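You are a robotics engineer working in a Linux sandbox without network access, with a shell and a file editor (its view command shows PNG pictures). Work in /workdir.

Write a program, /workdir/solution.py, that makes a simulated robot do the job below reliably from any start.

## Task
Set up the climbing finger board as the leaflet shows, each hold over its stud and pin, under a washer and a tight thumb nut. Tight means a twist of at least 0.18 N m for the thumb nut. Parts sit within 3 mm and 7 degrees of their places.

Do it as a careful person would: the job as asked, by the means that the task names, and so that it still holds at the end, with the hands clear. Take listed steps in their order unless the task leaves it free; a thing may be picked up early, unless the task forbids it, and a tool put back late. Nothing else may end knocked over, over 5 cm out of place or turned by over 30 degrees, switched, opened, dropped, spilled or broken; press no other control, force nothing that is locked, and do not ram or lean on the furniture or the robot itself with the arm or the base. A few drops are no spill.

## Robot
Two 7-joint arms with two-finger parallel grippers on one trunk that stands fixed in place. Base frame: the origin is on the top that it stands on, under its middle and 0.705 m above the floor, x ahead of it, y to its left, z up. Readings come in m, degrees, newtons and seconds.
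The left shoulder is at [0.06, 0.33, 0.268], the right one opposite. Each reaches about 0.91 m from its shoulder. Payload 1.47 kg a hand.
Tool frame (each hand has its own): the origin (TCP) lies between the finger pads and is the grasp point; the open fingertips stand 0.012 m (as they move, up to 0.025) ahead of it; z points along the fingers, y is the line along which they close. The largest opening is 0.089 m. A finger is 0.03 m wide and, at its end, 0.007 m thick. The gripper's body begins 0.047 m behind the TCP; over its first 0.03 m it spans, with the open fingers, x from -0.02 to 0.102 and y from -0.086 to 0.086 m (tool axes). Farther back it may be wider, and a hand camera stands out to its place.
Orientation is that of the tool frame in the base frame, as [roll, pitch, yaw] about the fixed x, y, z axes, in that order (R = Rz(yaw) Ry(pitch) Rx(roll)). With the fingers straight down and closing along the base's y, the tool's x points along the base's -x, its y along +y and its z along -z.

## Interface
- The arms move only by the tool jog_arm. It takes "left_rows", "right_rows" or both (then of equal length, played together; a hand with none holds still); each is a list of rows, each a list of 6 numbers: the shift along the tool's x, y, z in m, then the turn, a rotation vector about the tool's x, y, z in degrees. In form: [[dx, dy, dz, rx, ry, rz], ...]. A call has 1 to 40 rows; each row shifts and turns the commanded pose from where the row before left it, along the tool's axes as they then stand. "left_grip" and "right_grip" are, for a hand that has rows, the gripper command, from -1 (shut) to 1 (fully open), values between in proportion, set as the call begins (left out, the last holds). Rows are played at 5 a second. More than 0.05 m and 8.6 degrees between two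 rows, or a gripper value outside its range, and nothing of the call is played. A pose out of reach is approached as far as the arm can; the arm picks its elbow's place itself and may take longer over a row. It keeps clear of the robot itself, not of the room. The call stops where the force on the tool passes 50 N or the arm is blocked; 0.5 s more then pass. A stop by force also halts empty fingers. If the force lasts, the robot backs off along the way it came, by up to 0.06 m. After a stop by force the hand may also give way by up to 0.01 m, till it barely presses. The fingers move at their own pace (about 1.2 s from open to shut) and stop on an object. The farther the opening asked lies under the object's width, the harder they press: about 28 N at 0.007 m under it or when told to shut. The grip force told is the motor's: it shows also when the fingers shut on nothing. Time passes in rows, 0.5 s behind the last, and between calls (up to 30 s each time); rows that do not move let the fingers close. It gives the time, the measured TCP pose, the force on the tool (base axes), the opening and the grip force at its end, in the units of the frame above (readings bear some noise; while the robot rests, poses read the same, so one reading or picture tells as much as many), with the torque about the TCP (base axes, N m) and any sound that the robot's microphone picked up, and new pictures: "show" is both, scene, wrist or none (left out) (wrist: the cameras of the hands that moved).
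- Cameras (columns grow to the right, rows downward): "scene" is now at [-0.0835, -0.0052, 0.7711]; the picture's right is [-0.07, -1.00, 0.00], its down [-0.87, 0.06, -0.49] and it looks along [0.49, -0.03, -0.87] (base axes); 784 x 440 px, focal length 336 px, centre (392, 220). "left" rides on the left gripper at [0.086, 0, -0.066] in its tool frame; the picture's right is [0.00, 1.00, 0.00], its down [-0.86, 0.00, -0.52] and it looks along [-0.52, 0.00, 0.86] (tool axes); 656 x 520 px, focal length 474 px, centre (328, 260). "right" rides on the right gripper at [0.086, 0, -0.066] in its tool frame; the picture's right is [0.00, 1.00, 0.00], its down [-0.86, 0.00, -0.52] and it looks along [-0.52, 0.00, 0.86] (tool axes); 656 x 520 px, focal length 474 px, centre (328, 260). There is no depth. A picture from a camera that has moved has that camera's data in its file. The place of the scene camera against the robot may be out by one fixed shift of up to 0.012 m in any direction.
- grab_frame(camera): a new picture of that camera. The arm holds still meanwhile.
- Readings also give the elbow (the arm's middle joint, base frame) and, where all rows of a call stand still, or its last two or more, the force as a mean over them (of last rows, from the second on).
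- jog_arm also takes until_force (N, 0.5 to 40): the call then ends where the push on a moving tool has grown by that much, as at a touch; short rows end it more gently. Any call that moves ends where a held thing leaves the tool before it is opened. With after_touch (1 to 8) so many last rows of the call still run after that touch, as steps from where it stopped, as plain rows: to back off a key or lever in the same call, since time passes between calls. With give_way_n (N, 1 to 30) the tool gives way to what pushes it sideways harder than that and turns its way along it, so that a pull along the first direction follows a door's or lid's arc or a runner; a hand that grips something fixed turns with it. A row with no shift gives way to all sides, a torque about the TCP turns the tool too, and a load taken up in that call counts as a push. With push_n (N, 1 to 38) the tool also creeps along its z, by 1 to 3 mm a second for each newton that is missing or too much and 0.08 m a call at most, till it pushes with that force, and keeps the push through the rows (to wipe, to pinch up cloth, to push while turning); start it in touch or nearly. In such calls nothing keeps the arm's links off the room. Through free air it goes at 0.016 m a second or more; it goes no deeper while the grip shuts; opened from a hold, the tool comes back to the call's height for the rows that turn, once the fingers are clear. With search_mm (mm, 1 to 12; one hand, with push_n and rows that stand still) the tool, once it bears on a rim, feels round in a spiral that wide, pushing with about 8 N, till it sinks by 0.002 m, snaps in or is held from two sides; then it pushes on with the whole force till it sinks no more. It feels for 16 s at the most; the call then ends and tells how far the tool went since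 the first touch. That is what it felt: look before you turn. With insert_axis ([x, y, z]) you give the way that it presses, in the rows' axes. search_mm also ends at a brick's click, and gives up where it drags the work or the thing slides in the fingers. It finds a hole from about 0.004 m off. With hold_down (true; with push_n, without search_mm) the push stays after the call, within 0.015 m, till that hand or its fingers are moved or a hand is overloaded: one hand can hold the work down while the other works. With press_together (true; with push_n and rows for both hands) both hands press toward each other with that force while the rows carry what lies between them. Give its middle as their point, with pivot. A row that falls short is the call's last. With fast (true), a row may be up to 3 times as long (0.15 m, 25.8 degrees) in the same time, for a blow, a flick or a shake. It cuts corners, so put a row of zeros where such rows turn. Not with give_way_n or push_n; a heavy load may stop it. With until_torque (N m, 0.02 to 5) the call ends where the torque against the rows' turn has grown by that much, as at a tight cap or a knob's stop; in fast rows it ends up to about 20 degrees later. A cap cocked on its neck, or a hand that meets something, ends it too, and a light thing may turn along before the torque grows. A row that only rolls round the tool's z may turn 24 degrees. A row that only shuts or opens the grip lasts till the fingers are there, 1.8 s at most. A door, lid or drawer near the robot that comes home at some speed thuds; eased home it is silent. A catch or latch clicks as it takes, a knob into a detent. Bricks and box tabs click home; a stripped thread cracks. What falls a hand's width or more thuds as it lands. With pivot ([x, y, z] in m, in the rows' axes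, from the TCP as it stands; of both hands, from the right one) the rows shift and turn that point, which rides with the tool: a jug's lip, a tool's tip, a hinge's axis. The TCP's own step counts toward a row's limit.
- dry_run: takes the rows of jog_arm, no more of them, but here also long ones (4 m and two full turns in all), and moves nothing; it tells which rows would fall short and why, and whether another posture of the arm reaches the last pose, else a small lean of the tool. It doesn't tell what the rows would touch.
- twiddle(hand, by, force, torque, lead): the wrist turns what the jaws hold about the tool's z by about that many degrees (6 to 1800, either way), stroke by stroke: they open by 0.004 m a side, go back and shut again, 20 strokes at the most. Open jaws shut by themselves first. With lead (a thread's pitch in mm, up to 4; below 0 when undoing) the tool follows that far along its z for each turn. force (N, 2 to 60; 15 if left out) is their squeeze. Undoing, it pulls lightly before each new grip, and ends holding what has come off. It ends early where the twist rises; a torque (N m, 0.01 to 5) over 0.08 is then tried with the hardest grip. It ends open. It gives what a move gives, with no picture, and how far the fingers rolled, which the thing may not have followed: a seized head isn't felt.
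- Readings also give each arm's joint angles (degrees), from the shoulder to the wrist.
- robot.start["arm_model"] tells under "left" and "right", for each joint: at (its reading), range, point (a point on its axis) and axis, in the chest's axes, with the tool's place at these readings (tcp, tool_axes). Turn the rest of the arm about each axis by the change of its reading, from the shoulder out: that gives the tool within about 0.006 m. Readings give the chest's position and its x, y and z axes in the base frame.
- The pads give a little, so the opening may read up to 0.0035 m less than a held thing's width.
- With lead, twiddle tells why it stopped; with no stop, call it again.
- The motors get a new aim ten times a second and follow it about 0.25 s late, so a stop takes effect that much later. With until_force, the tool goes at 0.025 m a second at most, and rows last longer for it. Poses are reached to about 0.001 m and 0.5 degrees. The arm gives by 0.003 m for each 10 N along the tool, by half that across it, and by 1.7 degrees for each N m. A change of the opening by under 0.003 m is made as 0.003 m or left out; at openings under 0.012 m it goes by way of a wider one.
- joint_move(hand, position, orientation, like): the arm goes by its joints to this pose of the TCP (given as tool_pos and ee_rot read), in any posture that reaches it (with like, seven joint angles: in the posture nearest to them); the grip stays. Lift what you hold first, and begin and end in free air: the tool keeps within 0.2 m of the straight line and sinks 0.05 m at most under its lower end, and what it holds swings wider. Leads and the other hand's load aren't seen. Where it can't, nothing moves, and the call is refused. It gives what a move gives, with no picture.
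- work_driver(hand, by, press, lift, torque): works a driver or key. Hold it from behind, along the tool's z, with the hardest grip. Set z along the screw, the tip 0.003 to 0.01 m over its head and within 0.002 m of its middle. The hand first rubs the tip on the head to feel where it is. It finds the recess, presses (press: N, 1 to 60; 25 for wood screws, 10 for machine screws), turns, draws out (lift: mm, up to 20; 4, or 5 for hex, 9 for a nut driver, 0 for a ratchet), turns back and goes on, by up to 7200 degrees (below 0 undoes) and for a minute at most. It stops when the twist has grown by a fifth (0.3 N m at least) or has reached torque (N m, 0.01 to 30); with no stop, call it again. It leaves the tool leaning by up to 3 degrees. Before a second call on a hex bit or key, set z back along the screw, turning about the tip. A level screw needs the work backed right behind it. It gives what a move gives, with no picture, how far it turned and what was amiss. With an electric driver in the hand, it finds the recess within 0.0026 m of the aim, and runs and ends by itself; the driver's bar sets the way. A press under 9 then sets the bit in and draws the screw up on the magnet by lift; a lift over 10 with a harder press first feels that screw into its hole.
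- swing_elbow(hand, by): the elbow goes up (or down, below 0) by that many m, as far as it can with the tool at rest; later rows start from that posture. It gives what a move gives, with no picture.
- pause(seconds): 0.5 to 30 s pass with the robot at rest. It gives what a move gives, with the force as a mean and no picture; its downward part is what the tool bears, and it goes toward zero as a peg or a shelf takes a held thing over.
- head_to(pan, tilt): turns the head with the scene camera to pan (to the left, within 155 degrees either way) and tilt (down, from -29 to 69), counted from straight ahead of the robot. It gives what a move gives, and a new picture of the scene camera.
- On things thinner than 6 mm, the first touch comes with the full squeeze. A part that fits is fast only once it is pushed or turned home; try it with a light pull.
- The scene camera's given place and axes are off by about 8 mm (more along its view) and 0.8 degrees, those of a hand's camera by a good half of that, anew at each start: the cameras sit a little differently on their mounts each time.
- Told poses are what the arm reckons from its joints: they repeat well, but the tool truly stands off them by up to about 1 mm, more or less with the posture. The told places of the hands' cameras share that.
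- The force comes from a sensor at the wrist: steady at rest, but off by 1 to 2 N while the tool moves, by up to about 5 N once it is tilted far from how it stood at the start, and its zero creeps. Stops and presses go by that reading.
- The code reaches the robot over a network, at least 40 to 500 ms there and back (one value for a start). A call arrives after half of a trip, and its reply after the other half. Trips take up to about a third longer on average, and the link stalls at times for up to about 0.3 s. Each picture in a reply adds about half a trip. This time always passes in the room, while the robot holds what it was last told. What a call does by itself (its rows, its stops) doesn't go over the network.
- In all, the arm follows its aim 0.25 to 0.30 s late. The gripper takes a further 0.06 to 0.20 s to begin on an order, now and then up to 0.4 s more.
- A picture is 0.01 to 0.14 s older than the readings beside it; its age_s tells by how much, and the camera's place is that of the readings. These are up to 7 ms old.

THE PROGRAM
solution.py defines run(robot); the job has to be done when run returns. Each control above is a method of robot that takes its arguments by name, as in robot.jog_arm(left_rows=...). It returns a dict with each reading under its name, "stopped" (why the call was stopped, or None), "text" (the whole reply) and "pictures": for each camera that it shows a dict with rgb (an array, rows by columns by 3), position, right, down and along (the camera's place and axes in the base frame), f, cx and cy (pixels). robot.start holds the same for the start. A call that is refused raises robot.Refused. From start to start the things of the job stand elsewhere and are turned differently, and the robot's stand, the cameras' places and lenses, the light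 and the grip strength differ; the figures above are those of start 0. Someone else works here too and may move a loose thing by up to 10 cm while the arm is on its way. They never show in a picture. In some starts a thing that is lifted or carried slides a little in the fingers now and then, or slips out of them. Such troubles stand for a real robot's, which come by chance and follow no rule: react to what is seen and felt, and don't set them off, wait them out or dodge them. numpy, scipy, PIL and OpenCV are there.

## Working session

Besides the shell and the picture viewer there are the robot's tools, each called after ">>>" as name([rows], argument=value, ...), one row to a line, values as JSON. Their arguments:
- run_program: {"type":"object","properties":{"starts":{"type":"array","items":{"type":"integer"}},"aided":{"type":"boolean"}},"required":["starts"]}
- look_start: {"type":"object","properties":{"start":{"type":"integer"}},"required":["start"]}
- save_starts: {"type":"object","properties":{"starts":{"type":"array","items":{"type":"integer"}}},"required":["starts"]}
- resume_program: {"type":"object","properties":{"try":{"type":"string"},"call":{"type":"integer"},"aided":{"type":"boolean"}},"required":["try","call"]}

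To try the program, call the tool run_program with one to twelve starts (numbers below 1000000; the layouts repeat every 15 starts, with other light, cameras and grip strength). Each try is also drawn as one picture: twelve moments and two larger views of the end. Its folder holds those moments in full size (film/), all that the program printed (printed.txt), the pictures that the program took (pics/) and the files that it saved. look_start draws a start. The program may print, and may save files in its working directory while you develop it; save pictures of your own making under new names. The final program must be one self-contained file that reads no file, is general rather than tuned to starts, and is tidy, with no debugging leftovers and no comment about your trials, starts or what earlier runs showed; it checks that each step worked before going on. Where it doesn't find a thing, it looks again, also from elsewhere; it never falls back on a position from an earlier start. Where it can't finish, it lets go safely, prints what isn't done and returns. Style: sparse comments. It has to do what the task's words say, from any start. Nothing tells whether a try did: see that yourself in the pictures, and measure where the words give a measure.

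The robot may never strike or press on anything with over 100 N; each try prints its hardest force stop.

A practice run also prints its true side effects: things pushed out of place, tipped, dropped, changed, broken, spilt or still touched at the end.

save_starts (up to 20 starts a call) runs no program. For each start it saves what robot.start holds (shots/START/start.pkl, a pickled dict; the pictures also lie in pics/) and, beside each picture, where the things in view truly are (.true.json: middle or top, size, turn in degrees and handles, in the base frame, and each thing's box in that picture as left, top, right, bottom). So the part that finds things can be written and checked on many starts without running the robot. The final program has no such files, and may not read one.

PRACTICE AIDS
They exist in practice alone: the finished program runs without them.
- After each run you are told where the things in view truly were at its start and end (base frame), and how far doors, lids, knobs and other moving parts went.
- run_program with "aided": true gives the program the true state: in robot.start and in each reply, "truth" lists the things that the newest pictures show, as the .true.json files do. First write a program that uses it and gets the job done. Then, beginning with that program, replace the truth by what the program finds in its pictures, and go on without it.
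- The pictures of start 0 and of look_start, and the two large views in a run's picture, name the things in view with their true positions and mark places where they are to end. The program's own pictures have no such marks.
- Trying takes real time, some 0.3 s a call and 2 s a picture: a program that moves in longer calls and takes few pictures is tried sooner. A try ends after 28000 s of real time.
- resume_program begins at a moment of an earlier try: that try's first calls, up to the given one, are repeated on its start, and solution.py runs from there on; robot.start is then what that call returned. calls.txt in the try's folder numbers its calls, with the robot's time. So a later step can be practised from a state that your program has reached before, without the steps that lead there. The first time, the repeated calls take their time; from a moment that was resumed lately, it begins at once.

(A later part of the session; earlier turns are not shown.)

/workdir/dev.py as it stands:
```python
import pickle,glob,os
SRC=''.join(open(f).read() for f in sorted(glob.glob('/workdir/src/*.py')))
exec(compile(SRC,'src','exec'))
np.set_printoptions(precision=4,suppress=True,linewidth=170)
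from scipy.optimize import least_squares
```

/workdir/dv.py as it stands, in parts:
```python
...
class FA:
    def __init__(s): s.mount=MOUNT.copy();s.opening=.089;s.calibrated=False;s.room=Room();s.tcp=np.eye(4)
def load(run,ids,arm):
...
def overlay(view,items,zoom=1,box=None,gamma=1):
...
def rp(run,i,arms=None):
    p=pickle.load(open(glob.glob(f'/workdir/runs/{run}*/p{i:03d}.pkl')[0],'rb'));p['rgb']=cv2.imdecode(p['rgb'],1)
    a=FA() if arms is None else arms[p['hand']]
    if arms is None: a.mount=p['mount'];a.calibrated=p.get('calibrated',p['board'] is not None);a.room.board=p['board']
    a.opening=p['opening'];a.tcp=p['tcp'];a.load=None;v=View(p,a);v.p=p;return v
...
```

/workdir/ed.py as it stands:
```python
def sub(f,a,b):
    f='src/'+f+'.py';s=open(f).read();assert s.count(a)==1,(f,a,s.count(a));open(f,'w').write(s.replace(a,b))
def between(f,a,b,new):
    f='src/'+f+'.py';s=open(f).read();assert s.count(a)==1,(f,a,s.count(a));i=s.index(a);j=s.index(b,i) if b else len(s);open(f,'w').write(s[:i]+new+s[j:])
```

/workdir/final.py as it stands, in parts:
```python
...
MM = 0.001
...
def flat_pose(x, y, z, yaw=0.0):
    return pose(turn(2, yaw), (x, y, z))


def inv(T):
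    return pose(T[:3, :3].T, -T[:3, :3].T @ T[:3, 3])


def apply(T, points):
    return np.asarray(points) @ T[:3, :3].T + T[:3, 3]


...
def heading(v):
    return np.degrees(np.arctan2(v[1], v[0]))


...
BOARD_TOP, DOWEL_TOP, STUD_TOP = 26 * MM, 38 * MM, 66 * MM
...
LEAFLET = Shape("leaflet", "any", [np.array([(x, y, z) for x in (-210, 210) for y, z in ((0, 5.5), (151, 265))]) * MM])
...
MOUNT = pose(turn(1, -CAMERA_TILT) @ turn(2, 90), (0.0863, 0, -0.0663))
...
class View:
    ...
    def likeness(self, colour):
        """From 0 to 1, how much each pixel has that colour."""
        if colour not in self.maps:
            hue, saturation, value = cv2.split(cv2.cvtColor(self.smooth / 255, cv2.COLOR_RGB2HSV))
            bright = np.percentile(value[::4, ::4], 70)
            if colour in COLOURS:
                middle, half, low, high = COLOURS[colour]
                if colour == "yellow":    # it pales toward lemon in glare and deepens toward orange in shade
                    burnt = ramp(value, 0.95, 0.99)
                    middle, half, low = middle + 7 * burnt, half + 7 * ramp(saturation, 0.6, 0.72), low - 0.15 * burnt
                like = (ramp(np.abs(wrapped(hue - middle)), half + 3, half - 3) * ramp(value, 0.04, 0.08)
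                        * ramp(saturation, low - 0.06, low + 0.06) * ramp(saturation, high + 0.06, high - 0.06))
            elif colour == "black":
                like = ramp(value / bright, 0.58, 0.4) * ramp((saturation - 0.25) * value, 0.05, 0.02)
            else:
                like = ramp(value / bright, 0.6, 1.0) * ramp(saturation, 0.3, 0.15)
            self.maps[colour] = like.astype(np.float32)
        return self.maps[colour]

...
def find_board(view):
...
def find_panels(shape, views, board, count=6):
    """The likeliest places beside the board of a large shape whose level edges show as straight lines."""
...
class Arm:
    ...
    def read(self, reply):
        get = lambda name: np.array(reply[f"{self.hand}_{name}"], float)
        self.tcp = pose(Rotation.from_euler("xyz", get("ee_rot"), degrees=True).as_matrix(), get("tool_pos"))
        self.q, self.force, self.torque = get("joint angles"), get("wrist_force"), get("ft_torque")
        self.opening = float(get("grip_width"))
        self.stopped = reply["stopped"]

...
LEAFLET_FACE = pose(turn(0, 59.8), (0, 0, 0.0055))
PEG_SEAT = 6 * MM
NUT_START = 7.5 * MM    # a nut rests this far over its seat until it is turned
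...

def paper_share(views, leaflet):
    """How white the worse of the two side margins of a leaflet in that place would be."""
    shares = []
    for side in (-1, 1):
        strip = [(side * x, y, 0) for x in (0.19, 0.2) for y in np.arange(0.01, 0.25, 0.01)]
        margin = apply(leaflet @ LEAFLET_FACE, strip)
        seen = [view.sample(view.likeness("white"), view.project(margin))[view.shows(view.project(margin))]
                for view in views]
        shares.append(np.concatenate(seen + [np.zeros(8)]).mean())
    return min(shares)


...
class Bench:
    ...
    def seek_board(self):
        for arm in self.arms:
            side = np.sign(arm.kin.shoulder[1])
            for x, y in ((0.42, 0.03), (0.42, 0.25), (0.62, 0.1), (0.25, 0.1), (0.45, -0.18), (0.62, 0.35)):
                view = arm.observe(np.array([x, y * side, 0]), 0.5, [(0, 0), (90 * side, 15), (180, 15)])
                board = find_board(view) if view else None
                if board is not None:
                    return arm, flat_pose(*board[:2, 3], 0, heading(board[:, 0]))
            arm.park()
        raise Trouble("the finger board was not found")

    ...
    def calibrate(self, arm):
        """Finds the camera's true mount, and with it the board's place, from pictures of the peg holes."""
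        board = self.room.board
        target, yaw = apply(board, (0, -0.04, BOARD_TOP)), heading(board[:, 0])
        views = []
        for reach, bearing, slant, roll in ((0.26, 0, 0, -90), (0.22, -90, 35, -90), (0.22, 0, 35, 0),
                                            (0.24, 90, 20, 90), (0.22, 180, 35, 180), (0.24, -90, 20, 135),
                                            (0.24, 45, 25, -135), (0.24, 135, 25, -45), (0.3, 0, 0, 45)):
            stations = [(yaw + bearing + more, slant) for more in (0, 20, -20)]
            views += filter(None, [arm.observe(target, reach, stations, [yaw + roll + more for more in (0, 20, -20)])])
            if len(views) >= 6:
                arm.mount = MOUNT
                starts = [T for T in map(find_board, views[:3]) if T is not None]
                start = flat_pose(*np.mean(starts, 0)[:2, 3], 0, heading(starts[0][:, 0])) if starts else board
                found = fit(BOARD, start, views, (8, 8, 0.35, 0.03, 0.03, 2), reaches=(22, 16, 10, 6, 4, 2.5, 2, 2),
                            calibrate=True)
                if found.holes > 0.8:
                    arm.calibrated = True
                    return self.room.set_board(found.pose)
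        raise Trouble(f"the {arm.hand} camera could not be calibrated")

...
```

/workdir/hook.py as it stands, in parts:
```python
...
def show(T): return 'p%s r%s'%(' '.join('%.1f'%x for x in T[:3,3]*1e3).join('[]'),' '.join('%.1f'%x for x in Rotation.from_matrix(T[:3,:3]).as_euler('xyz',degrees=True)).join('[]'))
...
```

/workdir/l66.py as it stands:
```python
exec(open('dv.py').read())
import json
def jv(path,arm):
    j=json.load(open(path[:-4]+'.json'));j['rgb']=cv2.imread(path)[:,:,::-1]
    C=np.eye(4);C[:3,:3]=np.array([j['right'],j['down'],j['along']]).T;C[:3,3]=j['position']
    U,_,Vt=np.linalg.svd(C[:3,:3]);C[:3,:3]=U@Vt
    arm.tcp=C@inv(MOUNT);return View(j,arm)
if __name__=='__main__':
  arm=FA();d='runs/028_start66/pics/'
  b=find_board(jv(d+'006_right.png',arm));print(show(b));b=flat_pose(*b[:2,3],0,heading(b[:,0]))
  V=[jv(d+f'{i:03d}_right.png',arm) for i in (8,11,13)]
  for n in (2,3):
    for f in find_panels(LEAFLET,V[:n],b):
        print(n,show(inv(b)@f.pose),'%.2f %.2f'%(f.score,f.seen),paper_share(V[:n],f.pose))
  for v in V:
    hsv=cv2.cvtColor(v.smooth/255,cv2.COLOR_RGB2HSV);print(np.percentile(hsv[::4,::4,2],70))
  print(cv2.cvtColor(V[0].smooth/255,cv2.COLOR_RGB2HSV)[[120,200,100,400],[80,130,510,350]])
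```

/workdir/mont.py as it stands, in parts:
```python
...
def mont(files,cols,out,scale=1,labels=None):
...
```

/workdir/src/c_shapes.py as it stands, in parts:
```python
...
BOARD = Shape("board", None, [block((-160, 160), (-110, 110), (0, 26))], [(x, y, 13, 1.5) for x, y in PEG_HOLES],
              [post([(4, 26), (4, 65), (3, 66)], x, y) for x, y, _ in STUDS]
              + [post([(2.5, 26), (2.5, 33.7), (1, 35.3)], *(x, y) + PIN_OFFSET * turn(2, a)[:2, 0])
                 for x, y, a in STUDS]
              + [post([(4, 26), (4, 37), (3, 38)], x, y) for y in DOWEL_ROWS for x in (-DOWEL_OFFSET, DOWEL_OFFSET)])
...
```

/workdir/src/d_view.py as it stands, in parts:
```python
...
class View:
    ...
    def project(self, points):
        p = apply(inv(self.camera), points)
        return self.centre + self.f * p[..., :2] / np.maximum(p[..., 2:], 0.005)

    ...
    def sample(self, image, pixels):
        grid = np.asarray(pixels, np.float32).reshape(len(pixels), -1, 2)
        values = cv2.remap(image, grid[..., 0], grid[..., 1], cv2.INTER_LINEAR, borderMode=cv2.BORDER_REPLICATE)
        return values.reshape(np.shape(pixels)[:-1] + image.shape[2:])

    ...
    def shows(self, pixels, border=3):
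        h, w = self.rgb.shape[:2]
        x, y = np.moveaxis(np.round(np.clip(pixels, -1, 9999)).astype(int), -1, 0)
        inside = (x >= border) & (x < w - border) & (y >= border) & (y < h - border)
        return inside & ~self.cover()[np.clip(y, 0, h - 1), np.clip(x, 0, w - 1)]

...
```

```bash
cd /workdir; cat > cast2.py <<'E'
exec(open('l66.py').read().split("if __name__")[0])
def col(v,P):
    px=v.project(P);ok=v.shows(px);return np.median(v.sample(v.smooth,px)[ok],0) if ok.sum()>40 else None
G=[(x*MM,y*MM,BOARD_TOP) for x in range(-130,131,15) for y in range(-90,91,15)]
for run in ('026_start79','026_start77','027_start61','022_start50'):
    n=len(glob.glob(f'runs/{run}/p*.pkl'));out={'left':[],'right':[]}
    for i in range(4,n,3):
        v=rp(run,i)
        if v.p['board'] is None: continue
        c=col(v,apply(v.p['board'],G))
        if c is not None: out[v.p['hand']].append('%.2f/%.2f/%d'%(c[0]/c[1],c[2]/c[1],c[1]))
    for h in out: print(run,h,*out[h][:22])
arm=FA();d='runs/028_start66/pics/'
b=flat_pose(.41345,.09375,0,45.2)
for f in sorted(glob.glob(d+'*right.png'))[1:16]:
    c=col(jv(f,arm),apply(b,G))
    if c is not None: print('%.2f/%.2f/%d'%(c[0]/c[1],c[2]/c[1],c[1]),end=' ')
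E
python cast2.py; cat src/e0_fit.py; sed -n 140,175p src/d_view.py
```

```text
026_start79 left 1.12/0.75/167 1.14/0.72/148 1.08/0.82/178 1.14/0.74/159 1.20/0.72/131 1.22/0.71/124 1.15/0.85/97 1.15/0.90/116 1.21/0.71/133 1.20/0.71/147 1.10/0.64/127 1.28/0.59/105 1.10/0.83/106 1.22/0.65/120 1.18/0.72/136 1.23/0.73/120 1.21/0.80/98 1.23/0.76/122
026_start79 right 1.20/0.72/180 1.20/0.73/179 1.17/0.75/191 1.21/0.72/186 1.27/0.72/149 1.27/0.89/141 1.25/0.62/167 1.21/0.72/170 1.36/0.58/131 1.26/0.80/127 1.24/0.67/158 1.30/0.68/143 1.21/0.69/133 1.21/0.73/163
026_start77 left 1.21/0.78/208 1.21/0.78/202 1.21/0.79/209 1.27/0.73/176 1.26/0.82/167 1.24/0.70/203 0.89/0.94/142 1.40/0.72/156 1.25/0.78/187 1.23/0.73/200 1.22/0.76/191 1.25/0.76/195 1.29/0.76/156 1.27/0.76/168 1.32/0.77/156
026_start77 right 1.12/0.80/192 1.11/0.82/215 1.11/0.83/199 1.11/0.81/194 1.11/0.82/209 1.44/0.75/137 1.13/0.86/184 1.13/0.77/192 1.13/0.79/188 1.19/0.80/170 1.18/0.88/144 1.16/0.74/190 1.13/0.86/171 1.12/0.86/163
027_start61 left 1.06/0.85/239 1.07/0.85/236 1.07/0.85/220 1.16/0.69/176 1.10/0.88/192 1.11/0.75/200 1.09/0.83/191 1.19/0.73/156 1.19/0.86/163 1.13/0.81/201 1.09/0.82/191 1.09/0.81/194 1.19/0.81/156 1.48/1.50/74 1.14/0.82/165
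027_start61 right 1.08/0.84/230 1.07/0.86/231 1.07/0.86/226 1.08/0.86/218 1.08/0.86/235 1.55/0.78/148 1.15/0.99/164 1.06/0.88/240 1.11/0.84/219 1.07/0.92/195 1.23/0.84/191 1.13/0.91/176 1.13/0.78/206 1.09/0.83/203
022_start50 left 1.15/0.79/190 1.15/0.79/202 1.14/0.79/206 1.24/0.75/158 1.19/0.80/157 1.16/0.71/181 1.30/0.69/153 1.19/0.80/148 1.15/0.74/181 1.14/0.73/176 1.22/0.78/155 1.27/0.75/139 1.10/0.86/154 1.21/0.78/164
022_start50 right 1.20/0.77/189 1.18/0.80/195 1.18/0.79/192 1.19/0.78/203 1.18/0.79/210 1.38/0.76/142 1.22/0.82/170 1.21/0.74/189 1.21/0.74/170 1.33/0.71/150 1.25/0.84/140 1.23/0.72/171 1.21/0.73/150
1.21/0.75/189 1.22/0.75/194 1.22/0.73/166 1.22/0.74/176 1.23/0.73/200 1.23/0.73/181 1.22/0.74/182 1.22/0.74/189 1.23/0.73/182 1.23/0.73/178 1.23/0.73/178 1.22/0.74/189 1.23/0.73/169 1.22/0.74/179 1.23/0.73/173 # ---------------------------------------------------------------- fitting shapes to pictures

LOOSE = (20, 20, 20, 40, 40, 40)    # doubts about a pose: shifts in mm, then turns in degrees


@dataclass(eq=False)
class Fit:
    shape: Shape
    pose: np.ndarray
    score: float    # the share of the edges in view that were found where they belong
    seen: float    # the share of the edges that were in view
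    holes: float    # the score of the holes' rims alone

    @property
    def merit(self):
        return self.score + 0.5 * self.holes

    @property
    def convincing(self):
        return self.score > 0.55 and (self.shape.round or self.holes > 0.45)


def doubt_weights(doubts):
    return 1 / np.r_[np.array(doubts[:3]) * MM, np.radians(doubts[3:])]


def match_edges(shape, T, view, reach):
    """For each edge point in view: its place, the change of its pixel offset per metre, that offset, its weight,
    whether it is of a hole, and whether the part's colour ends near it."""
    camera = view.camera
    spacing = max(max(3, reach / 2) / view.scale(apply(T, shape.middle)), 0.6 * MM)
    groups = shape.edges(apply(inv(T), view.eye), spacing)
    found, total = [np.zeros((0, 10))], sum(len(group[0]) for group in groups)
    for inside in {group[2] for group in groups}:
        P = apply(T, np.vstack([group[0] for group in groups if group[2] == inside]))
        N = np.vstack([group[1] for group in groups if group[2] == inside]) @ T[:3, :3].T
        pixels, depth = view.project(P), (P - view.eye) @ camera[:3, 2]
        shown = view.sees(P) & (depth > 0.03)
        if shown.any():
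            P, N, pixels, across = P[shown], N[shown], pixels[shown], N[shown] @ camera[:3, :2]
            offset, weight = view.find_edges(pixels, unit(across), reach, inside)
            ends = np.zeros(len(P))
            if inside in VIVID:
                within, beyond = (view.sample(view.likeness(inside), pixels + unit(across) * k) for k in (-5, 2))
                ends = within * (1 - beyond)
            gain = N * (view.f / depth[shown] / np.linalg.norm(across, axis=1))[:, None]
            found.append(np.c_[P, gain, offset, weight, np.full(len(P), inside in ("hole", "bore")), ends])
    return np.vstack(found), total


def fit(shape, T, views, doubts=LOOSE, axes=np.eye(3), reaches=(10, 6, 4, 2.5, 2), calibrate=False):
    """Lays a shape's edges on those of the pictures. Each picture may be a little off its told place.

    With calibrate, the mount of the camera that took them is found as well.
    """
    first, arm = T, views[0].arm
    count = 14 + 3 * len(views)    # pose, mount, bloom of outlines and of holes, shifts of the pictures
    prior = np.diag(np.r_[doubt_weights(doubts), doubt_weights((5, 5, 5, 0.6, 0.6, 0.6)) * (1 if calibrate else 1e4),
                          1 / 0.55, 1 / 0.55, np.full(count - 14, 1 / (0.3 * MM if len(views) > 1 else 1e-6))])
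    prior[:6, :6] = prior[:6, :6] @ np.kron(np.eye(2), axes.T)
    for reach in reaches:
        centre = apply(T, shape.middle)
        J, matches, total = [], [], 0
        for k, view in enumerate(views):
            found, size = match_edges(shape, T, view, reach)
            P, gain = found[:, :3], found[:, 3:6]
            rows = np.zeros((len(found), count))
            rows[:, :6] = np.c_[gain, np.cross(P - centre, gain)]
            rows[:, 6:12] = -np.c_[gain @ view.tool[:3, :3], np.cross(P - view.eye, gain) @ view.tool[:3, :3]]
            rows[:, 12:14] = np.c_[1 - found[:, 8], found[:, 8]]
            rows[:, 14 + 3 * k:17 + 3 * k] = gain
            J.append(rows)
            matches.append(found)
            total += size if len(found) else 0
        J, (offset, weight, hole, ends) = np.vstack(J), np.vstack(matches)[:, 6:].T
        if len(J) < 12:
            return Fit(shape, T, 0.0, 0.0, 0.0)
        astray = np.r_[centre - apply(first, shape.middle), rotvec(T[:3, :3] @ first[:3, :3].T),
                       arm.mount[:3, 3] - MOUNT[:3, 3], rotvec(arm.mount[:3, :3] @ MOUNT[:3, :3].T),
                       np.zeros(count - 12)]
        astray[6:12] *= calibrate
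        x, stiffness = np.zeros(count), prior.T @ prior
        for width in np.array([4, 2, 1, 1]) * max(reach / 4, 0.6):
            w = weight / (1 + ((offset - J @ x) / width) ** 2) ** 2 / max(reach / 2, 1) ** 2
            x = np.linalg.solve(J.T @ (J * w[:, None]) + stiffness, J.T @ (w * offset) - stiffness @ astray)
        T = nudged(T @ pose(p=shape.middle), x[:6]) @ pose(p=-shape.middle)
        if calibrate:
            arm.mount = nudged(arm.mount, x[6:12])
    good = np.maximum(weight * ramp(np.abs(offset - J @ x), 1.4, 0.7), 0.6 * ends)
    return Fit(shape, T, good.mean(), len(good) / total, (good @ hole + 4 * good.mean()) / (hole.sum() + 4))


        i = np.arange(len(k))
        a, b, c = rise[i, k + 1], rise[i, k + 2], rise[i, k + 3]
        return offsets[k] + 0.25 * (a - c) / np.minimum(a - 2 * b + c, -1e-6), ramp(distinct[i, k], 0.012, 0.04)
```

```bash
cd /workdir; cat w2.py; cat src/g_arm.py
```

```text
exec(open('dv.py').read())
import re,os
def note(*a): print('   ',*a[1:],'\n' if 0 else '',end='\n')
for run in sys.argv[1:]:
    d='runs/'+run
    job=bench(run,'state0.pkl');room=job.room;room.parts=[];room.trays={};room.set_board(room.board)
    first=[l for l in open(d+'/log.txt') if 'STEP 0' in l or 'look_around' in l][0]
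    n=int(re.search(r'p(\d+) t',first).group(1))-3*('look_around' in first)
    V=[rp(run,i) for i in range(n)]
    print(run)
    for arm in job.arms:
        W=[v for v in V if v.p['hand']==arm.hand][-6:];t=time.time()
        s=job.sightings(W);job.find_tray(arm,W,s);job.admit(s)
    print('    parts',len(room.parts),[(p.pose[:3,3]*1e3).round(1).tolist() for p in room.parts if p.shape is WASHER],'%.0fs'%(time.time()-t))
# ---------------------------------------------------------------- moving an arm

STILL = [0.0] * 6
MARGIN = 3 * MM
SELF_MARGIN = 10 * MM
WANDER = 6    # degrees by which the arm may change its posture of its own accord in one row
FINE_WRIST = np.arange(-171.0, 172, 0.75)


def grip_for(opening):
    return float(np.clip(2 * opening / FULL_OPENING - 1, -1, 1))


class Arm:
    def __init__(self, robot, hand, room):
        self.robot, self.hand, self.room = robot, hand, room
        self.kin = Kinematics(hand, robot.start)
        room.feet += [Solid(piece, flat_pose(*self.kin.shoulder[:2], 0)) for piece in ARM_FOOT]
        self.other = None
        self.mount, self.calibrated = MOUNT, False
        self.load, self.grip = None, None    # the part in the fingers and its pose in the tool's frame
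        self.asked = FULL_OPENING
        self.refused = []    # postures to which no way was found
        self.chance = np.random.default_rng(0)
        self.read(robot.start)

    def read(self, reply):
        get = lambda name: np.array(reply[f"{self.hand}_{name}"], float)
        self.tcp = pose(Rotation.from_euler("xyz", get("ee_rot"), degrees=True).as_matrix(), get("tool_pos"))
        self.q, self.force, self.torque = get("joint angles"), get("wrist_force"), get("ft_torque")
        self.opening = float(get("grip_width"))
        self.stopped = reply["stopped"]
        self.text = reply["text"]  #D

    def call(self, control, **arguments):
        try:
            reply = getattr(self.robot, control)(**arguments)
        except self.robot.Refused as refusal:
            raise Refusal(f"{control} was refused: {refusal}")
        self.read(reply)
        if self.load and self.opening < self.asked + 1.5 * MM:
            part, self.load = self.load, None
            part.move(shifted(self.tcp @ self.grip, -UP * max((self.tcp @ self.grip)[2, 3] - BOARD_TOP, 0)))
            part.doubted = True
            raise Trouble(f"the {part.shape.name} slipped out of the fingers")
        return reply

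    def look(self):
        return View(self.robot.grab_frame(camera=self.hand)["pictures"][self.hand], self)

    def rows(self, start, end, step):
        spin = rotvec(start[:3, :3].T @ end[:3, :3])
        n = int(max(distance(start, end) / step, np.degrees(np.linalg.norm(spin)) / 8)) + 1
        shift = (end[:3, 3] - start[:3, 3]) / n
        axes = start[:3, :3] @ Rotation.from_rotvec(np.outer(np.arange(n) / n, spin)).as_matrix()
        return [np.r_[R.T @ shift, np.degrees(spin) / n].tolist() for R in axes]

    def elbow_gap(self, T):
        """How far the upper arm and the elbow would at worst stay from the leaflet after one row to T."""
        kin = self.kin
        q = kin.follow(self.q[None], T)[:, -1]
        wander = np.linalg.svd(kin.jacobian(*kin.frames(q))[0])[0][:, -1] * WANDER
        gaps = self.room.leaflet_gap(kin.balls(q + [wander, -wander])) - kin.radius
        return gaps[:, kin.around_elbow].min()

    def jog(self, *poses, **options):
        """Straight moves through the poses. Returns whether they ran to their end."""
        if poses and min(map(self.elbow_gap, [self.tcp, *poses])) < 0.04:
            return all(self.creep(T, **options) for T in poses)
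        return self.play(poses, **options)

    def creep(self, T, step=0.03, **options):
        """Goes to T one row at a time, as the elbow may sink onto the leaflet in a call with more."""
        turning = turn_between(self.tcp, T)
        count = int(max(distance(self.tcp, T) / min(4 * step, 0.012), turning / 3)) + 1
        for left in range(count, 0, -1):
            way = np.r_[T[:3, 3] - self.tcp[:3, 3], rotvec(T[:3, :3] @ self.tcp[:3, :3].T) * (turning > 1)]
            goal = nudged(self.tcp, way / left)
            if not self.clear_elbow(goal):
                self.stopped = "its elbow would touch the leaflet"
                return False
            if not self.play([goal], **options):
                return False
            note('hemmed', self.q, 'gap %.1f real %.1f' % (self.elbow_gap(self.tcp) * 1e3, (self.room.leaflet_gap(self.kin.balls(self.q[None])) - self.kin.radius)[:, self.kin.around_elbow].min() * 1e3), 'z %.1f' % (self.tcp[2, 3] * 1e3))  #D
        return True

    def clear_elbow(self, goal):
        """Raises the elbow if need be, and returns whether a row to the goal is then safe."""
        for _ in range(8):
            if self.elbow_gap(goal) < 0.022 and self.kin.slack(self.q) > LIMIT_SLACK:
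                self.call("swing_elbow", hand=self.hand, by=0.03)
            here = self.elbow_gap(self.tcp)
            if self.elbow_gap(goal) >= min(2 * MM, here):
                return True
            if here < 2 * MM:
                break
            self.play([shifted(self.tcp, UP * 0.5 * MM)])    # the elbow swings in steps; try from another posture
            note('shaken', self.q)  #D
        return False

    def play(self, poses, step=0.03, opening=None, rest=0, **options):
        rows, last = [], self.tcp
        for T in poses:
            rows += self.rows(last, T, step)
            last = T
        rows += [STILL] * rest
        if opening is not None:
            self.asked, options[f"{self.hand}_grip"] = opening, grip_for(opening)
        for k in range(0, len(rows), 40):
            self.call("jog_arm", **{f"{self.hand}_rows": rows[k:k + 40]}, **options)
            if self.stopped:
                break
        return not self.stopped and distance(self.tcp, last) < 6 * MM and turn_between(self.tcp, last) < 3

    def must_jog(self, *poses, **options):
        if not self.jog(*poses, **options):
            raise Trouble(f"the {self.hand} arm fell short: {self.stopped}")

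    def set_opening(self, opening):
        self.jog(opening=opening, rest=1)

    def fence(self):
        """Keeps the first joint out of the range in which the shoulder's housing would graze the leaflet."""
        kin, angles = self.kin, np.arange(*self.kin.limits[0])
        balls = kin.balls(np.outer(angles, np.eye(7)[0]))[:, kin.link <= 1]
        grazing = angles[(self.room.clearance(balls) - kin.radius[kin.link <= 1]).min(1) < 0.013]
        kin.limits[0] = (grazing[grazing < self.q[0]].max(initial=kin.limits[0, 0]),
                         grazing[grazing > self.q[0]].min(initial=kin.limits[0, 1]))

    def gaps(self, Q, low=False):
        """The least clearance of each posture. The arm stays above all parts, unless it is to work low."""
        kin, room = self.kin, self.room
        B, r, link = kin.balls(Q), kin.radius, kin.link
        far, hand = link >= 3, link == 7
        if low:
            arm = far & ~hand
            near = np.minimum(B[:, arm, 2], room.gap(B[:, arm], room.slabs + room.things(self.load), 0.09))
            gap = np.minimum((near - r[arm]).min(1), (room.clearance(B[:, ~hand]) - r[~hand]).min(1))
        else:
            arm, lowest = far, (B[:, far, 2] - r[far]).min(1)
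            if self.load:
                p, R = kin.frames(Q)
                held = apply(self.grip, self.load.shape.points)
                lowest = np.minimum(lowest, p[:, 7, 2] + (R[:, 7, 2] @ held.T).min(1))
            gap = np.minimum(0.012 + 3 * (lowest - PARTS_HEIGHT), (room.clearance(B) - r).min(1))
        gap = np.minimum(gap, (room.headroom(B[:, arm]) - r[arm]).min(1) + 0.02)
        outer = link >= 4
        gap = np.minimum(gap, B[:, outer, 0].min(1) + 0.2)
        column = to_segment(B[:, outer], kin.shoulder * [1, 1, 0], kin.shoulder) - 0.055
        gap = np.minimum(gap, (column - r[outer]).min(1) - SELF_MARGIN)
        for near, away in ((link <= 2, link >= 5), (link == 3, hand)):
            apart = np.linalg.norm(B[:, near, None][:, ::2] - B[:, None, away][:, :, ::2], axis=-1)
            gap = np.minimum(gap, (apart - r[near, None][::2] - r[away][::2]).min((1, 2)) - SELF_MARGIN)
        theirs = cKDTree(self.other.kin.balls(self.other.q[None])[0])
        apart = theirs.query(B[:, link >= 2], distance_upper_bound=0.25)[0]
        return np.minimum(gap, (apart - r[link >= 2] - 0.07).min(1))

    def strain(self, Q, gap):
        """How much a posture is to be avoided."""
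        bend = Q[..., 5]
        wrist = np.maximum(25 - bend, 0) + 40 * (bend < 0) + np.maximum(bend - 130, 0)
        tight = sum(np.maximum(below - gap, 0) * rate for below, rate in ((0.036, 20), (0.022, 150), (0.012, 400)))
        drooping = sum(np.maximum(np.abs(Q[..., 1]) - over, 0) * rate for over, rate in ((70, 0.02), (82, 0.1)))
        return tight + drooping + wrist * 0.02 + np.maximum(25 - self.kin.slack(Q), 0) * 0.05

    def trace(self, Q, goals, low=True, steps=4):
        """Where straight moves through the goals lead from each of the postures, and the worst strain on the way."""
        cost = np.zeros(len(Q))
        for goal in goals:
            path = self.kin.follow(Q, goal, steps)
            gap = self.gaps(path.reshape(-1, 7), low).reshape(path.shape[:2])
            reached = np.linalg.norm(self.kin.frames(path[:, -1])[0][:, 7] - goal[:3, 3], axis=1) < MM
            ok = reached & (gap.min(1) >= MARGIN) & (self.kin.slack(path).min(1) > 1)
            strain = self.strain(path, gap).max(1) + np.abs(np.diff(path, axis=1)).max((1, 2)) * 0.01
            cost = np.maximum(cost, np.where(ok, strain, np.inf))
            Q = path[:, -1]
        return Q, cost

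    def barred(self, Q):
        return np.any([np.abs(Q - q).max(1) < 14 for q in self.refused], 0)

    def rated(self, Q, low=False):
        gap = self.gaps(Q, low)
        return np.where((gap < MARGIN) | (self.kin.slack(Q) < 1) | self.barred(Q), np.inf, self.strain(Q, gap))

    def best_posture(self, T, then=()):
        """The easiest posture at T from which the straight moves `then` stay clear, and its cost."""
        way = lambda Q: np.linalg.norm(Q - self.q, axis=1) * 0.004
        Q = self.kin.postures(T)
        if 0 < len(Q) < 120:
            Q = self.kin.postures(T, FINE_WRIST)
        if not len(Q):
            return None, np.inf
        cost = self.rated(Q)
        keep = np.argsort(cost + way(Q))[:24]
        Q, cost = Q[keep], cost[keep]
        if then and cost[0] < np.inf:
            cost = np.maximum(cost, self.trace(Q, then)[1])
            ends = self.kin.postures(then[-1], FINE_WRIST) if cost.min() > 2.5 else []
            if len(ends):
                ends = ends[np.argsort(self.rated(ends, True))[:12]]
                starts, back = self.trace(ends, [*then[-2::-1], T], steps=8)
                back = np.max([back, self.rated(starts), self.rated(ends, True)], 0)
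                Q, cost = np.vstack([Q, starts]), np.r_[cost, back]
        k = (cost + way(Q)).argmin()
        return Q[k], (cost + way(Q))[k]

    def route(self, goal):
        """Joint-space waypoints to the goal, with as much room around the arm as can be had."""
        ends = self.gaps(np.array([self.q, goal]))

        def free(a, b):
            Q = np.linspace(a, b, int(np.abs(b - a).max() / 3) + 2)
            need = np.full(len(Q), leeway)
            for end, gap in zip((self.q, goal), ends):
                need = np.minimum(need, gap - MM + np.abs(Q - end).max(1) * leeway / 50)
            return np.all(self.gaps(Q) >= need) and not np.any(self.barred(Q) & (np.abs(Q - self.q).max(1) > 28))

        def lifted(q, by):
            return self.kin.follow(q[None], shifted(self.kin.tool(q), UP * by), 3)[0, -1]

        ways = ([[goal]] + [[lifted((self.q + goal) / 2, by), goal] for by in (0.03, 0.07)]
                + [[lifted(self.q, by), lifted(goal, by), goal] for by in (0.04, 0.09, 0.15)])
        for leeway in (0.02, 0.011, 0.005):
            for way in ways:
                if self.kin.slack(np.array(way)).min() > 0.9 and all(map(free, [self.q] + way, way)):
                    return way
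            way = self.explore(goal, free)
            if way:
                return way
        self.refused.append(goal)
        raise Refusal(f"no free way for the {self.hand} arm")

    def explore(self, goal, free):
        """A way found by growing trees of postures from both ends, or None."""
        trees = [([self.q], [-1]), ([goal], [-1])]
        low, high = self.kin.limits.T + [[15], [-15]]

        def grow(tree, target, reach):
            k = np.linalg.norm(np.array(tree[0]) - target, axis=1).argmin()
            step = target - tree[0][k]
            new = tree[0][k] + step * min(1, reach / (np.abs(step).max() + 1e-9))
            if not free(tree[0][k], new):
                return None
            tree[0].append(new)
            tree[1].append(k)
            return new

        def branch(tree):
            k, nodes = len(tree[0]) - 1, []
            while k >= 0:
                nodes.append(tree[0][k])
                k = tree[1][k]
            return nodes

        for n in range(600):
            middle = self.q + (goal - self.q) * self.chance.random()
            middle[1] *= self.chance.random()
            sample = np.clip(middle + self.chance.normal(size=7) * (10 + n / 8), low, high)
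            new = grow(trees[n % 2], sample, self.chance.choice((15, 50)))
            if new is not None and grow(trees[1 - n % 2], new, 400) is not None:
                nodes = branch(trees[0])[::-1] + branch(trees[1])[1:]
                way, k = [], 0
                while k < len(nodes) - 1:
                    k = next(j for j in range(len(nodes) - 1, k, -1) if j == k + 1 or free(nodes[k], nodes[j]))
                    way.append(nodes[k])
                return way
        return None

    def legs(self, a, b):
        """Splits a joint move so that the tool stays near the straight line in each piece."""
        p = self.kin.frames(np.linspace(a, b, 15))[0][:, 7]
        astray = to_segment(p, p[0], p[-1] + 1e-9).max() > 0.1 or p[:, 2].min() < min(p[0, 2], p[-1, 2]) - 0.03
        if astray or np.abs(b - a).max() > 150:
            return self.legs(a, (a + b) / 2) + self.legs((a + b) / 2, b)
        return [b]

    def joint_leg(self, a, b, splits=2):
        T = self.kin.tool(b)
        angles = Rotation.from_matrix(T[:3, :3]).as_euler("xyz", degrees=True)
        try:
            self.call("joint_move", hand=self.hand, position=T[:3, 3].tolist(), orientation=angles.tolist(),
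                      like=b.tolist())
        except Refusal:
            note('refused leg', splits, self.q, b, show(T), 'gap %.1f' % (self.gaps(b[None])[0] * 1e3))  #D
            if not splits:
                self.refused.append(b)
                raise
            self.joint_leg(a, (a + b) / 2, splits - 1)
            return self.joint_leg((a + b) / 2, b, splits - 1)
        if self.stopped or np.abs(self.q - b).max() > 30:
            raise Trouble(f"the {self.hand} arm left its way: {self.stopped}")

    def travel(self, goal):
        last = self.q
        for waypoint in self.route(goal):
            for q in self.legs(last, waypoint):
                self.joint_leg(last, q)
                last = q

    def go(self, T, then=()):
        """Goes to T above the parts, straight if that leaves the arm well placed for the moves `then`."""
        q, cost = self.best_posture(T, then)
        path = self.kin.follow(self.q[None], T, 16)[0]
        gap = self.gaps(path)
        smooth = np.abs(np.diff(path, axis=0)).max() < 14 and self.kin.slack(path).min() > 20
        if smooth and gap.min() > min(gap[0], gap[-1], 0.02) - MM and gap[-1] >= MARGIN:
            strain = max(self.strain(path[-1], gap[-1]), self.trace(path[-1:], then)[1][0])
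            if strain < cost + 0.2 and distance(self.kin.tool(path[-1]), T) < MM:
                return self.must_jog(T, step=0.025 if self.load else 0.045)
        for _ in range(3):
            if not np.isfinite(cost):
                break
            try:
                return self.travel(q)
            except Refusal:
                q, cost = self.best_posture(T, then)
        raise Trouble(f"no posture of the {self.hand} arm reaches {np.round(T[:3, 3], 3)}")

    def raised(self, T, load=None, grip=None):
        """T lifted until the hand, and a part in it, are above all other parts."""
        hand = self.kin.link == 7
        lowest = (apply(T, self.kin.centre[hand])[:, 2] - self.kin.radius[hand]).min()
        if load:
            lowest = min(lowest, apply(T @ grip, load.shape.points)[:, 2].min())
        return shifted(T, UP * max(PARTS_HEIGHT + 0.008 - lowest, 0))

    def rise(self):
        T = self.raised(self.tcp, self.load, self.grip)
        if distance(T, self.tcp) > MM:
            self.must_jog(T, step=0.02)

    def viewpoint(self, target, reach, bearing, slant, roll):
        """Tool pose from which the camera, `slant` off the plumb line toward the bearing, looks at the target."""
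        sight = swing(UP, turn(2, bearing) @ turn(1, slant) @ UP) @ hand_down(roll)
        camera = pose(sight @ turn(2, 90) @ turn(0, -7), target - reach * sight[:, 2])
        return camera @ inv(self.mount)

    def observe(self, target, reach, stations, rolls=range(0, 360, 30)):
        """A picture of the target from the easiest of the stations (bearing, slant), or None."""
        options = [self.viewpoint(target, reach, *station, roll) for station in stations for roll in rolls]
        options.sort(key=lambda T: turn_between(T, self.tcp) + 300 * distance(T, self.tcp))
        best, least, found = None, np.inf, 0
        for T in options:
            cost = self.best_posture(T)[1]
            found += np.isfinite(cost)
            if cost < least:
                best, least = T, cost
            if least < 0.5 or found >= 6 and least < 2.5:
                break
        if best is None:
            return None
        self.go(best)
        return self.look()

    def park(self):
        """Out of the other arm's way, high over the side of the bench."""
        side = np.sign(self.kin.shoulder[1])
        place = self.kin.shoulder + (0.36, 0.18 * side, 0.1)
        if np.linalg.norm(self.tcp[:3, 3] - place) > 0.02:
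            self.rise()
            yaw = heading(self.tcp[:, 0])
            self.go(min((pose(hand_down(yaw + more), place) for more in (0, 60, -60, 120, -120, 180)),
                        key=lambda T: self.best_posture(T)[1]))
```

```bash
cd /workdir; cat > ed1.py <<'E'
from ed import *
sub('e0_fit','''    count = 14 + 3 * len(views)    # pose, mount, bloom of outlines and of holes, shifts of the pictures
''','''    count = 14 + 3 * len(views)    # pose, mount, bloom of outlines and of holes, shifts of the pictures
    play = 1e-6 if len(views) == 1 else 0.3 * MM if arm.calibrated or calibrate else PLAY
''')
sub('e0_fit','''np.full(count - 14, 1 / (0.3 * MM if len(views) > 1 else 1e-6))])''','''np.full(count - 14, 1 / play)])''')
sub('e0_fit','''LOOSE = (20''','''PLAY = 3 * MM
LOOSE = (20''')
sub('d_view','''            hue, saturation, value = cv2.split(cv2.cvtColor(self.smooth / 255, cv2.COLOR_RGB2HSV))
''','''            hue, saturation, _ = cv2.split(cv2.cvtColor(self.smooth / 255 * self.arm.balance, cv2.COLOR_RGB2HSV))
            value = self.smooth.max(2) / 255
''')
sub('g_arm','''        self.mount, self.calibrated = MOUNT, False
''','''        self.mount, self.calibrated = MOUNT, False
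        self.balance = np.ones(3, np.float32)
''')
sub('h_survey','''def paper_share(''','''def white_balance(views, board):
    """The gains of red, green and blue that take the camera's colour cast off the bare board."""
    top = apply(board, [(x * MM, y * MM, BOARD_TOP) for x in range(-130, 131, 20) for y in range(-90, 91, 20)])
    seen = np.vstack([view.sample(view.smooth, view.project(top))[view.shows(view.project(top))] for view in views])
    colour = np.median(seen, 0)
    return np.clip(BOARD_TINT * colour[1] / colour, 0.8, 1.25).astype(np.float32)


def paper_share(''')
sub('h_survey','''PEG_SEAT =''','''BOARD_TINT = np.array([1.1, 1, 0.82])    # red, green and blue of the board's wood in neutral light
PEG_SEAT =''')
sub('h_survey','''                if board is not None:
                    return arm,''','''                if board is not None:
                    arm.balance = white_balance([view], board)
                    return arm,''')
sub('h_survey','''                    arm.calibrated = True
''','''                    arm.calibrated, arm.balance = True, white_balance(views, found.pose)
''')
E
python ed1.py; sed -i 's/s.calibrated=False;s.room/s.calibrated=False;s.balance=np.ones(3,np.float32);s.room/' dv.py; cat hook.py ldstate.py
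cat > lt.py <<'E'
exec(open('l66.py').read().split("if __name__")[0])
from multiprocessing import Pool
def one(d):
    global PLAY
    fs=sorted(f for f in glob.glob(d+'/pics/*.png') if '000_' not in f and 'scene' not in f)
    arm=FA();b=None;k=0
    while b is None and k<5: v0=jv(fs[k],arm);b=find_board(v0);k+=1
    arm.balance=white_balance([v0],b)
    b=flat_pose(*b[:2,3],0,heading(b[:,0]))
    V=[jv(f,arm) for f in fs[k:k+3]];out='%s k%d'%(d[5:],k)
    for PLAY in (.3*MM,3*MM):
      for n in (2,3):
        F=[(f,paper_share(V[:n],f.pose),(inv(b)@f.pose)) for f in find_panels(LEAFLET,V[:n],b)]
        ok=[x for x in F if abs(x[2][0,3])<.025 and abs(x[2][1,3]-.155)<.02 and abs(heading(x[2][:,0]))<5]
        bad=[x for x in F if not any(x is y for y in ok) and x[1]>.5 and apply(inv(x[0].pose),V[0].eye)[1]<0]
        g=max(ok,key=lambda x:x[0].score,default=None)
        out+=' | '+('%.2f %.2f %3.0f %3.0f'%(g[0].score,g[1],*(g[2][:2,3]*1e3)) if g else '      none       ')+(' BAD %.2f'%max(x[0].score for x in bad) if bad else '')
    return out
ds={}
for d in sorted(glob.glob('runs/0*_start*')):
    if int(d[5:8])>=14 and len(glob.glob(d+'/pics/*.png'))>25: ds[d.split('start')[1]]=d
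with Pool(2) as p:
    for r in p.map(one,sorted(ds.values(),key=lambda d:int(d.split('start')[1]))): print(r)
E
time python lt.py
```

```text
# development hooks: log calls, save pictures and state
import time as _t
_LOG=open('log.txt','w',buffering=1);_N=[0];_T0=_t.process_time();_CALLS=[0];_NOW=[0]
def note(*a): print(f'[{_CALLS[0]} p{_N[0]} t{_NOW[0]:.0f} c{_t.process_time()-_T0:.0f}]',*a,file=_LOG)
def show(T): return 'p%s r%s'%(' '.join('%.1f'%x for x in T[:3,3]*1e3).join('[]'),' '.join('%.1f'%x for x in Rotation.from_matrix(T[:3,:3]).as_euler('xyz',degrees=True)).join('[]'))
np.set_printoptions(precision=2,suppress=True,linewidth=200)
def _look(self):
    r=self.robot.grab_frame(camera=self.hand);p=r['pictures'][self.hand];_CALLS[0]+=1
    d=dict(p,opening=self.opening,hand=self.hand,mount=self.mount,board=self.room.board,calibrated=self.calibrated,placed=[x.placed for x in self.room.parts],q=self.q,tcp=self.tcp,truth=r.get('truth'),load=self.load and self.load.shape.name,grip=self.grip,parts=[(x.shape.name,x.pose) for x in self.room.parts])
    d['rgb']=cv2.imencode('.png',p['rgb'])[1]
    pickle.dump(d,open(f'p{_N[0]:03d}.pkl','wb'));v=View(p,self);v.n=_N[0];_N[0]+=1
    return v
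Arm.look=_look
_read=Arm.read
def read(self,reply): _read(self,reply);_NOW[0]=reply['time_s']
Arm.read=read
_call=Arm.call
def call(self,control,**a):
    try: reply=_call(self,control,**a);_CALLS[0]+=1
    except Refusal as e: note('REFUSED',e);raise
    except Trouble as e: _CALLS[0]+=1;note('SLIP',control,self.stopped,self.opening,show(self.tcp));raise
    if control=='twiddle':
        if 'fingers rolled' not in reply:
            import re;note('KEYS',list(reply));reply['fingers rolled']=float(re.search(r'fingers rolled: (\S+)',reply['text']).group(1))
    extra=' '.join(l for l in self.text.splitlines() if not l.startswith(('left_','right_','time_s','chest','head pan')))
    if self.stopped or control not in('jog_arm','joint_move') or any(w in extra for w in('leant','heard','sound','short','touch')):
        note('  ',self.hand,control,{k:v for k,v in a.items() if 'rows' not in k and k not in('like','hand','position','orientation')},'|',str(self.stopped)[:100],'|',extra.replace(str(self.stopped),'~')[:200],'F',self.force,'z%.1f'%(self.tcp[2,3]*1e3))
    return reply
Arm.call=call
def save_state(job,name='state.pkl'):
    r=job.room
    pickle.dump(dict(leaflet=r.leaflet,board=r.board,trays=[(s.name,T) for s,T in r.trays.values()],parts=[(p.shape.name,p.pose,p.placed) for p in r.parts],
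      arms=[(a.mount,r.board,a.q) for a in job.arms],steps=[(s.name,T) for s,T in job.steps or []],calls=_CALLS[0],done={k:r.parts.index(p) for k,p in getattr(job,'done',{}).items()},doubted=[p.doubted for p in r.parts]),open(name,'wb'))
exec(open('/workdir/ldstate.py').read())
def load_state(job,name):
    d=pickle.load(open(name,'rb'));restore(job,d);_CALLS[0]=d['calls'];return d
def restore(job,d,poses=False):
    r=job.room;by={s.name:s for s in [*STOCK,MAT,TRAY]}
    r.leaflet=d['leaflet'];r.parts=[]
    if 'trays' in d: r.trays={('right' if T[1,3]<0 else 'left'):(by[n],T) for n,T in d['trays']}
    else: r.trays=[(TRAY if any(np.allclose(p['back'],s['back']) for p in d['posts']) else MAT,inv(s['back'])) for s in d['slabs'][1:]]
    if isinstance(r.trays,list): r.trays={('right' if T[1,3]<0 else 'left'):(k,T) for k,T in r.trays}
    r.set_board(d['arms'][0][1])
    for n,T,pl in d['parts']: p=Part(by[n],T);p.placed=pl;r.parts.append(p)
    for a,(m,b,q) in zip(job.arms,d['arms']):
        a.mount,a.calibrated=m,True
        if poses: a.q=q;a.tcp=a.kin.tool(q)
        a.fence()
    job.steps=[(by[n],T) for n,T in d['steps']]
    job.done={k:r.parts[i] for k,i in d.get('done',{}).items()}
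    for p,x in zip(r.parts,d.get('doubted',[])): p.doubted=x
024_start31 k1 | 0.99 0.74  -3 154 | 0.98 0.75  -3 155 | 0.99 0.74  -3 154 | 0.97 0.75  -3 154
024_start33 k1 | 0.95 0.81   1 156 | 0.94 0.82   1 157 | 0.98 0.79   0 154 | 0.92 0.79   0 155
024_start36 k1 | 0.63 0.85   8 155 | 0.72 0.85   8 155 | 0.83 0.83   6 150 | 0.77 0.83   6 150
024_start38 k1 | 1.00 0.66   0 153 | 1.00 0.66   0 153 | 1.00 0.66   0 153 | 1.00 0.66   0 153
026_start39 k1 | 0.78 0.80   2 156 | 0.66 0.80   2 156 | 0.73 0.80   1 155 | 0.62 0.80   1 154
022_start40 k1 | 0.84 0.81   4 162 | 0.85 0.81   4 162 | 0.82 0.80   3 161 | 0.82 0.80   3 161
024_start41 k1 | 0.95 0.84  -4 151 | 0.90 0.84  -4 151 | 0.83 0.81  -5 146 | 0.83 0.80  -5 147
027_start42 k1 | 0.85 0.77   3 160 | 0.80 0.77   3 160 | 0.71 0.75   3 158 | 0.72 0.75   2 158
027_start43 k1 | 0.94 0.86  -4 158 | 0.92 0.86  -4 158 | 0.91 0.85  -4 160 | 0.83 0.85  -4 161
027_start44 k1 | 0.76 0.58  -1 156 | 0.76 0.57  -1 156 | 0.84 0.56  -0 151 | 0.80 0.57  -0 151
022_start45 k1 | 0.95 0.86  -6 150 | 0.88 0.86  -6 150 | 0.96 0.85  -6 148 | 0.89 0.85  -6 147
026_start46 k1 | 0.99 0.58   1 160 | 0.94 0.58   1 160 | 1.00 0.58   0 159 | 0.97 0.58   0 159
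022_start47 k1 | 0.98 0.84  -1 151 | 0.91 0.84  -1 151 | 0.87 0.83  -0 153 | 0.84 0.83  -0 152
027_start48 k1 | 0.78 0.86  -1 158 | 0.76 0.86  -1 158 | 0.79 0.85  -1 154 | 0.77 0.85  -1 154
022_start49 k1 | 0.95 0.85   1 150 | 0.95 0.85   1 150 | 0.93 0.84   1 148 | 0.94 0.85   1 148
022_start50 k1 | 0.62 0.80   0 155 | 0.67 0.76  -0 154 | 0.61 0.87   0 157 | 0.55 0.88   0 157
027_start51 k1 | 1.00 0.75   1 152 | 0.92 0.75   1 152 | 1.00 0.75   1 151 | 0.92 0.75   1 151
022_start52 k1 | 0.99 0.85   2 154 | 0.83 0.85   2 154 | 0.95 0.85   2 153 | 0.80 0.85   2 154
027_start53 k1 | 0.78 0.86   1 150 | 0.72 0.86   1 150 | 0.83 0.84   1 146 | 0.85 0.84   1 146
027_start54 k1 | 0.77 0.82   1 159 | 0.77 0.82   1 159 | 0.86 0.79   2 156 | 0.88 0.79   2 156
027_start55 k1 | 0.92 0.85  -3 155 | 0.85 0.85  -3 155 | 0.91 0.83  -3 152 | 0.87 0.83  -3 152
027_start56 k1 | 0.62 0.76   3 149 | 0.60 0.75   3 151 | 0.65 0.83   5 142 | 0.61 0.83   5 146
028_start57 k1 | 0.96 0.85  -0 151 | 0.88 0.85  -1 151 | 0.93 0.83  -1 149 | 0.87 0.83  -1 149
028_start58 k1 | 0.73 0.85   7 155 | 0.68 0.85   7 155 | 0.75 0.86   5 152 | 0.76 0.85   5 152
028_start59 k1 | 0.82 0.84  -1 145 | 0.76 0.84  -1 145 | 0.90 0.83  -1 143 | 0.82 0.82  -1 143
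027_start60 k1 | 0.95 0.78  -0 152 | 0.93 0.78  -0 152 | 0.96 0.79  -0 152 | 0.92 0.79  -0 152
027_start61 k1 | 0.41 0.68   3 156 | 0.63 0.75  12 160 | 0.72 0.71   2 153 | 0.65 0.77  13 159
024_start62 k1 | 0.71 0.85  12 165 | 0.72 0.85   3 161 | 0.83 0.85   3 156 | 0.84 0.84   3 155
028_start63 k1 | 0.93 0.72  -0 151 | 0.91 0.73  -0 150 | 0.89 0.71   0 154 | 0.84 0.70   0 154
024_start64 k1 | 0.71 0.80   2 150 | 0.66 0.80   2 150 | 0.76 0.81   1 154 | 0.74 0.82   1 155
024_start65 k1 | 0.60 0.88   1 152 | 0.52 0.89   1 152 | 0.72 0.88   1 155 | 0.75 0.88   1 155
028_start66 k1 | 0.99 0.85   4 153 | 0.97 0.86   4 153 | 0.99 0.85   4 154 | 0.92 0.88   5 153
027_start67 k1 | 0.97 0.80  -2 158 | 0.95 0.80  -2 158 | 0.98 0.80  -2 158 | 0.95 0.80  -2 158
028_start68 k1 | 0.81 0.74   2 151 | 0.80 0.73   2 152 | 0.73 0.81   4 151 | 0.78 0.81   5 151
028_start69 k1 | 0.65 0.80  14 160 | 0.65 0.80  14 160 | 0.68 0.77  14 159 | 0.68 0.77  14 159
028_start70 k1 | 1.00 0.86  -2 156 | 0.89 0.86  -2 156 | 0.98 0.84  -2 154 | 0.89 0.85  -2 155
028_start71 k1 | 0.87 0.82   2 146 | 0.83 0.81   2 145 | 0.94 0.81   2 145 | 0.84 0.82   3 145
028_start75 k1 |       none        BAD 0.25 |       none        BAD 0.26 |       none        BAD 0.28 |       none        BAD 0.29
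028_start76 k1 | 0.59 0.76  19 162 | 0.57 0.61   6 161 | 0.85 0.73  16 152 | 0.56 0.65   6 157
026_start77 k1 | 0.96 0.86   0 157 | 0.96 0.86   0 157 | 0.99 0.86  -0 156 | 0.99 0.86  -0 156
026_start79 k1 | 0.66 0.79  12 155 | 0.70 0.83  12 155 | 0.60 0.80  15 159 | 0.59 0.81  11 147
026_start80 k1 | 0.98 0.83   2 156 | 0.82 0.83   2 156 | 1.00 0.83   2 155 | 0.79 0.83   2 155
028_start82 k1 | 0.98 0.79  -7 158 | 0.92 0.79  -7 158 | 0.98 0.78  -7 157 | 0.93 0.79  -7 157
026_start95 k1 | 0.66 0.81  -1 151 | 0.57 0.63  -0 146 | 0.73 0.80  -2 152 | 0.63 0.82  -1 152
real	0m42.997s
user	1m17.726s
sys	0m0.618s
```

```bash
cd /workdir; grep -n "LEAFLET" src/c_shapes.py src/f_room.py; cat > lv.py <<'E'
exec(open('l66.py').read().split("if __name__")[0])
ims=[];lab=[]
PLAY=.3*MM
for d in sys.argv[1:]:
    d='runs/'+d
    fs=sorted(f for f in glob.glob(d+'/pics/*.png') if '000_' not in f and 'scene' not in f)
    arm=FA();b=None;k=0
    while b is None and k<5: v0=jv(fs[k],arm);b=find_board(v0);k+=1
    print(d,show(b),white_balance([v0],b))
    b=flat_pose(*b[:2,3],0,heading(b[:,0]))
    V=[jv(f,arm) for f in fs[k:k+3]]
    F=max(find_panels(LEAFLET,V,b),key=lambda f:f.score*f.seen)
    ims+=[overlay(v0,[(BOARD,b)])]+[overlay(v,[(LEAFLET,F.pose)]) for v in V];lab+=[d[5:]]*4
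mont(ims,4,'v/a.png',.7,lab)
E
python lv.py 027_start61 028_start76 028_start75 026_start46
```

```text
src/c_shapes.py:121:LEAFLET = Shape("leaflet", "any", [np.array([(x, y, z) for x in (-210, 210) for y, z in ((0, 5.5), (151, 265))]) * MM])
src/f_room.py:3:LEAFLET_SIDE = np.array([[-0.003, 0.0], [0.149, 0.265], [0.193, 0.0]])    # foot, top edge and heel
src/f_room.py:4:LEAFLET_HALF_WIDTH = 0.213
src/f_room.py:76:        foot, top, heel = LEAFLET_SIDE
src/f_room.py:78:        side = np.where(p[..., 2] < np.interp(p[..., 1], *LEAFLET_SIDE.T), 0, side)
src/f_room.py:79:        return np.hypot(side, np.maximum(np.abs(p[..., 0]) - LEAFLET_HALF_WIDTH, 0))
src/f_room.py:89:            return points[..., 2] - LEAFLET_SIDE[1, 1]
runs/027_start61 p[412.57  92.43   6.27] rpy[ 0.16 -0.03 45.  ] [1.0995 1.     0.9279]
runs/028_start76 p[414.24  85.87  12.36] rpy[-0.27  0.11 45.01] [1.0013 1.     1.0283]
runs/028_start75 p[421.69  96.26 -14.4 ] rpy[-0.22  0.13 45.18] [1.0226 1.     0.9676]
runs/026_start46 p[414.31  85.43  -3.56] rpy[ 0.05  0.11 45.33] [1.0819 1.     0.9506]
```

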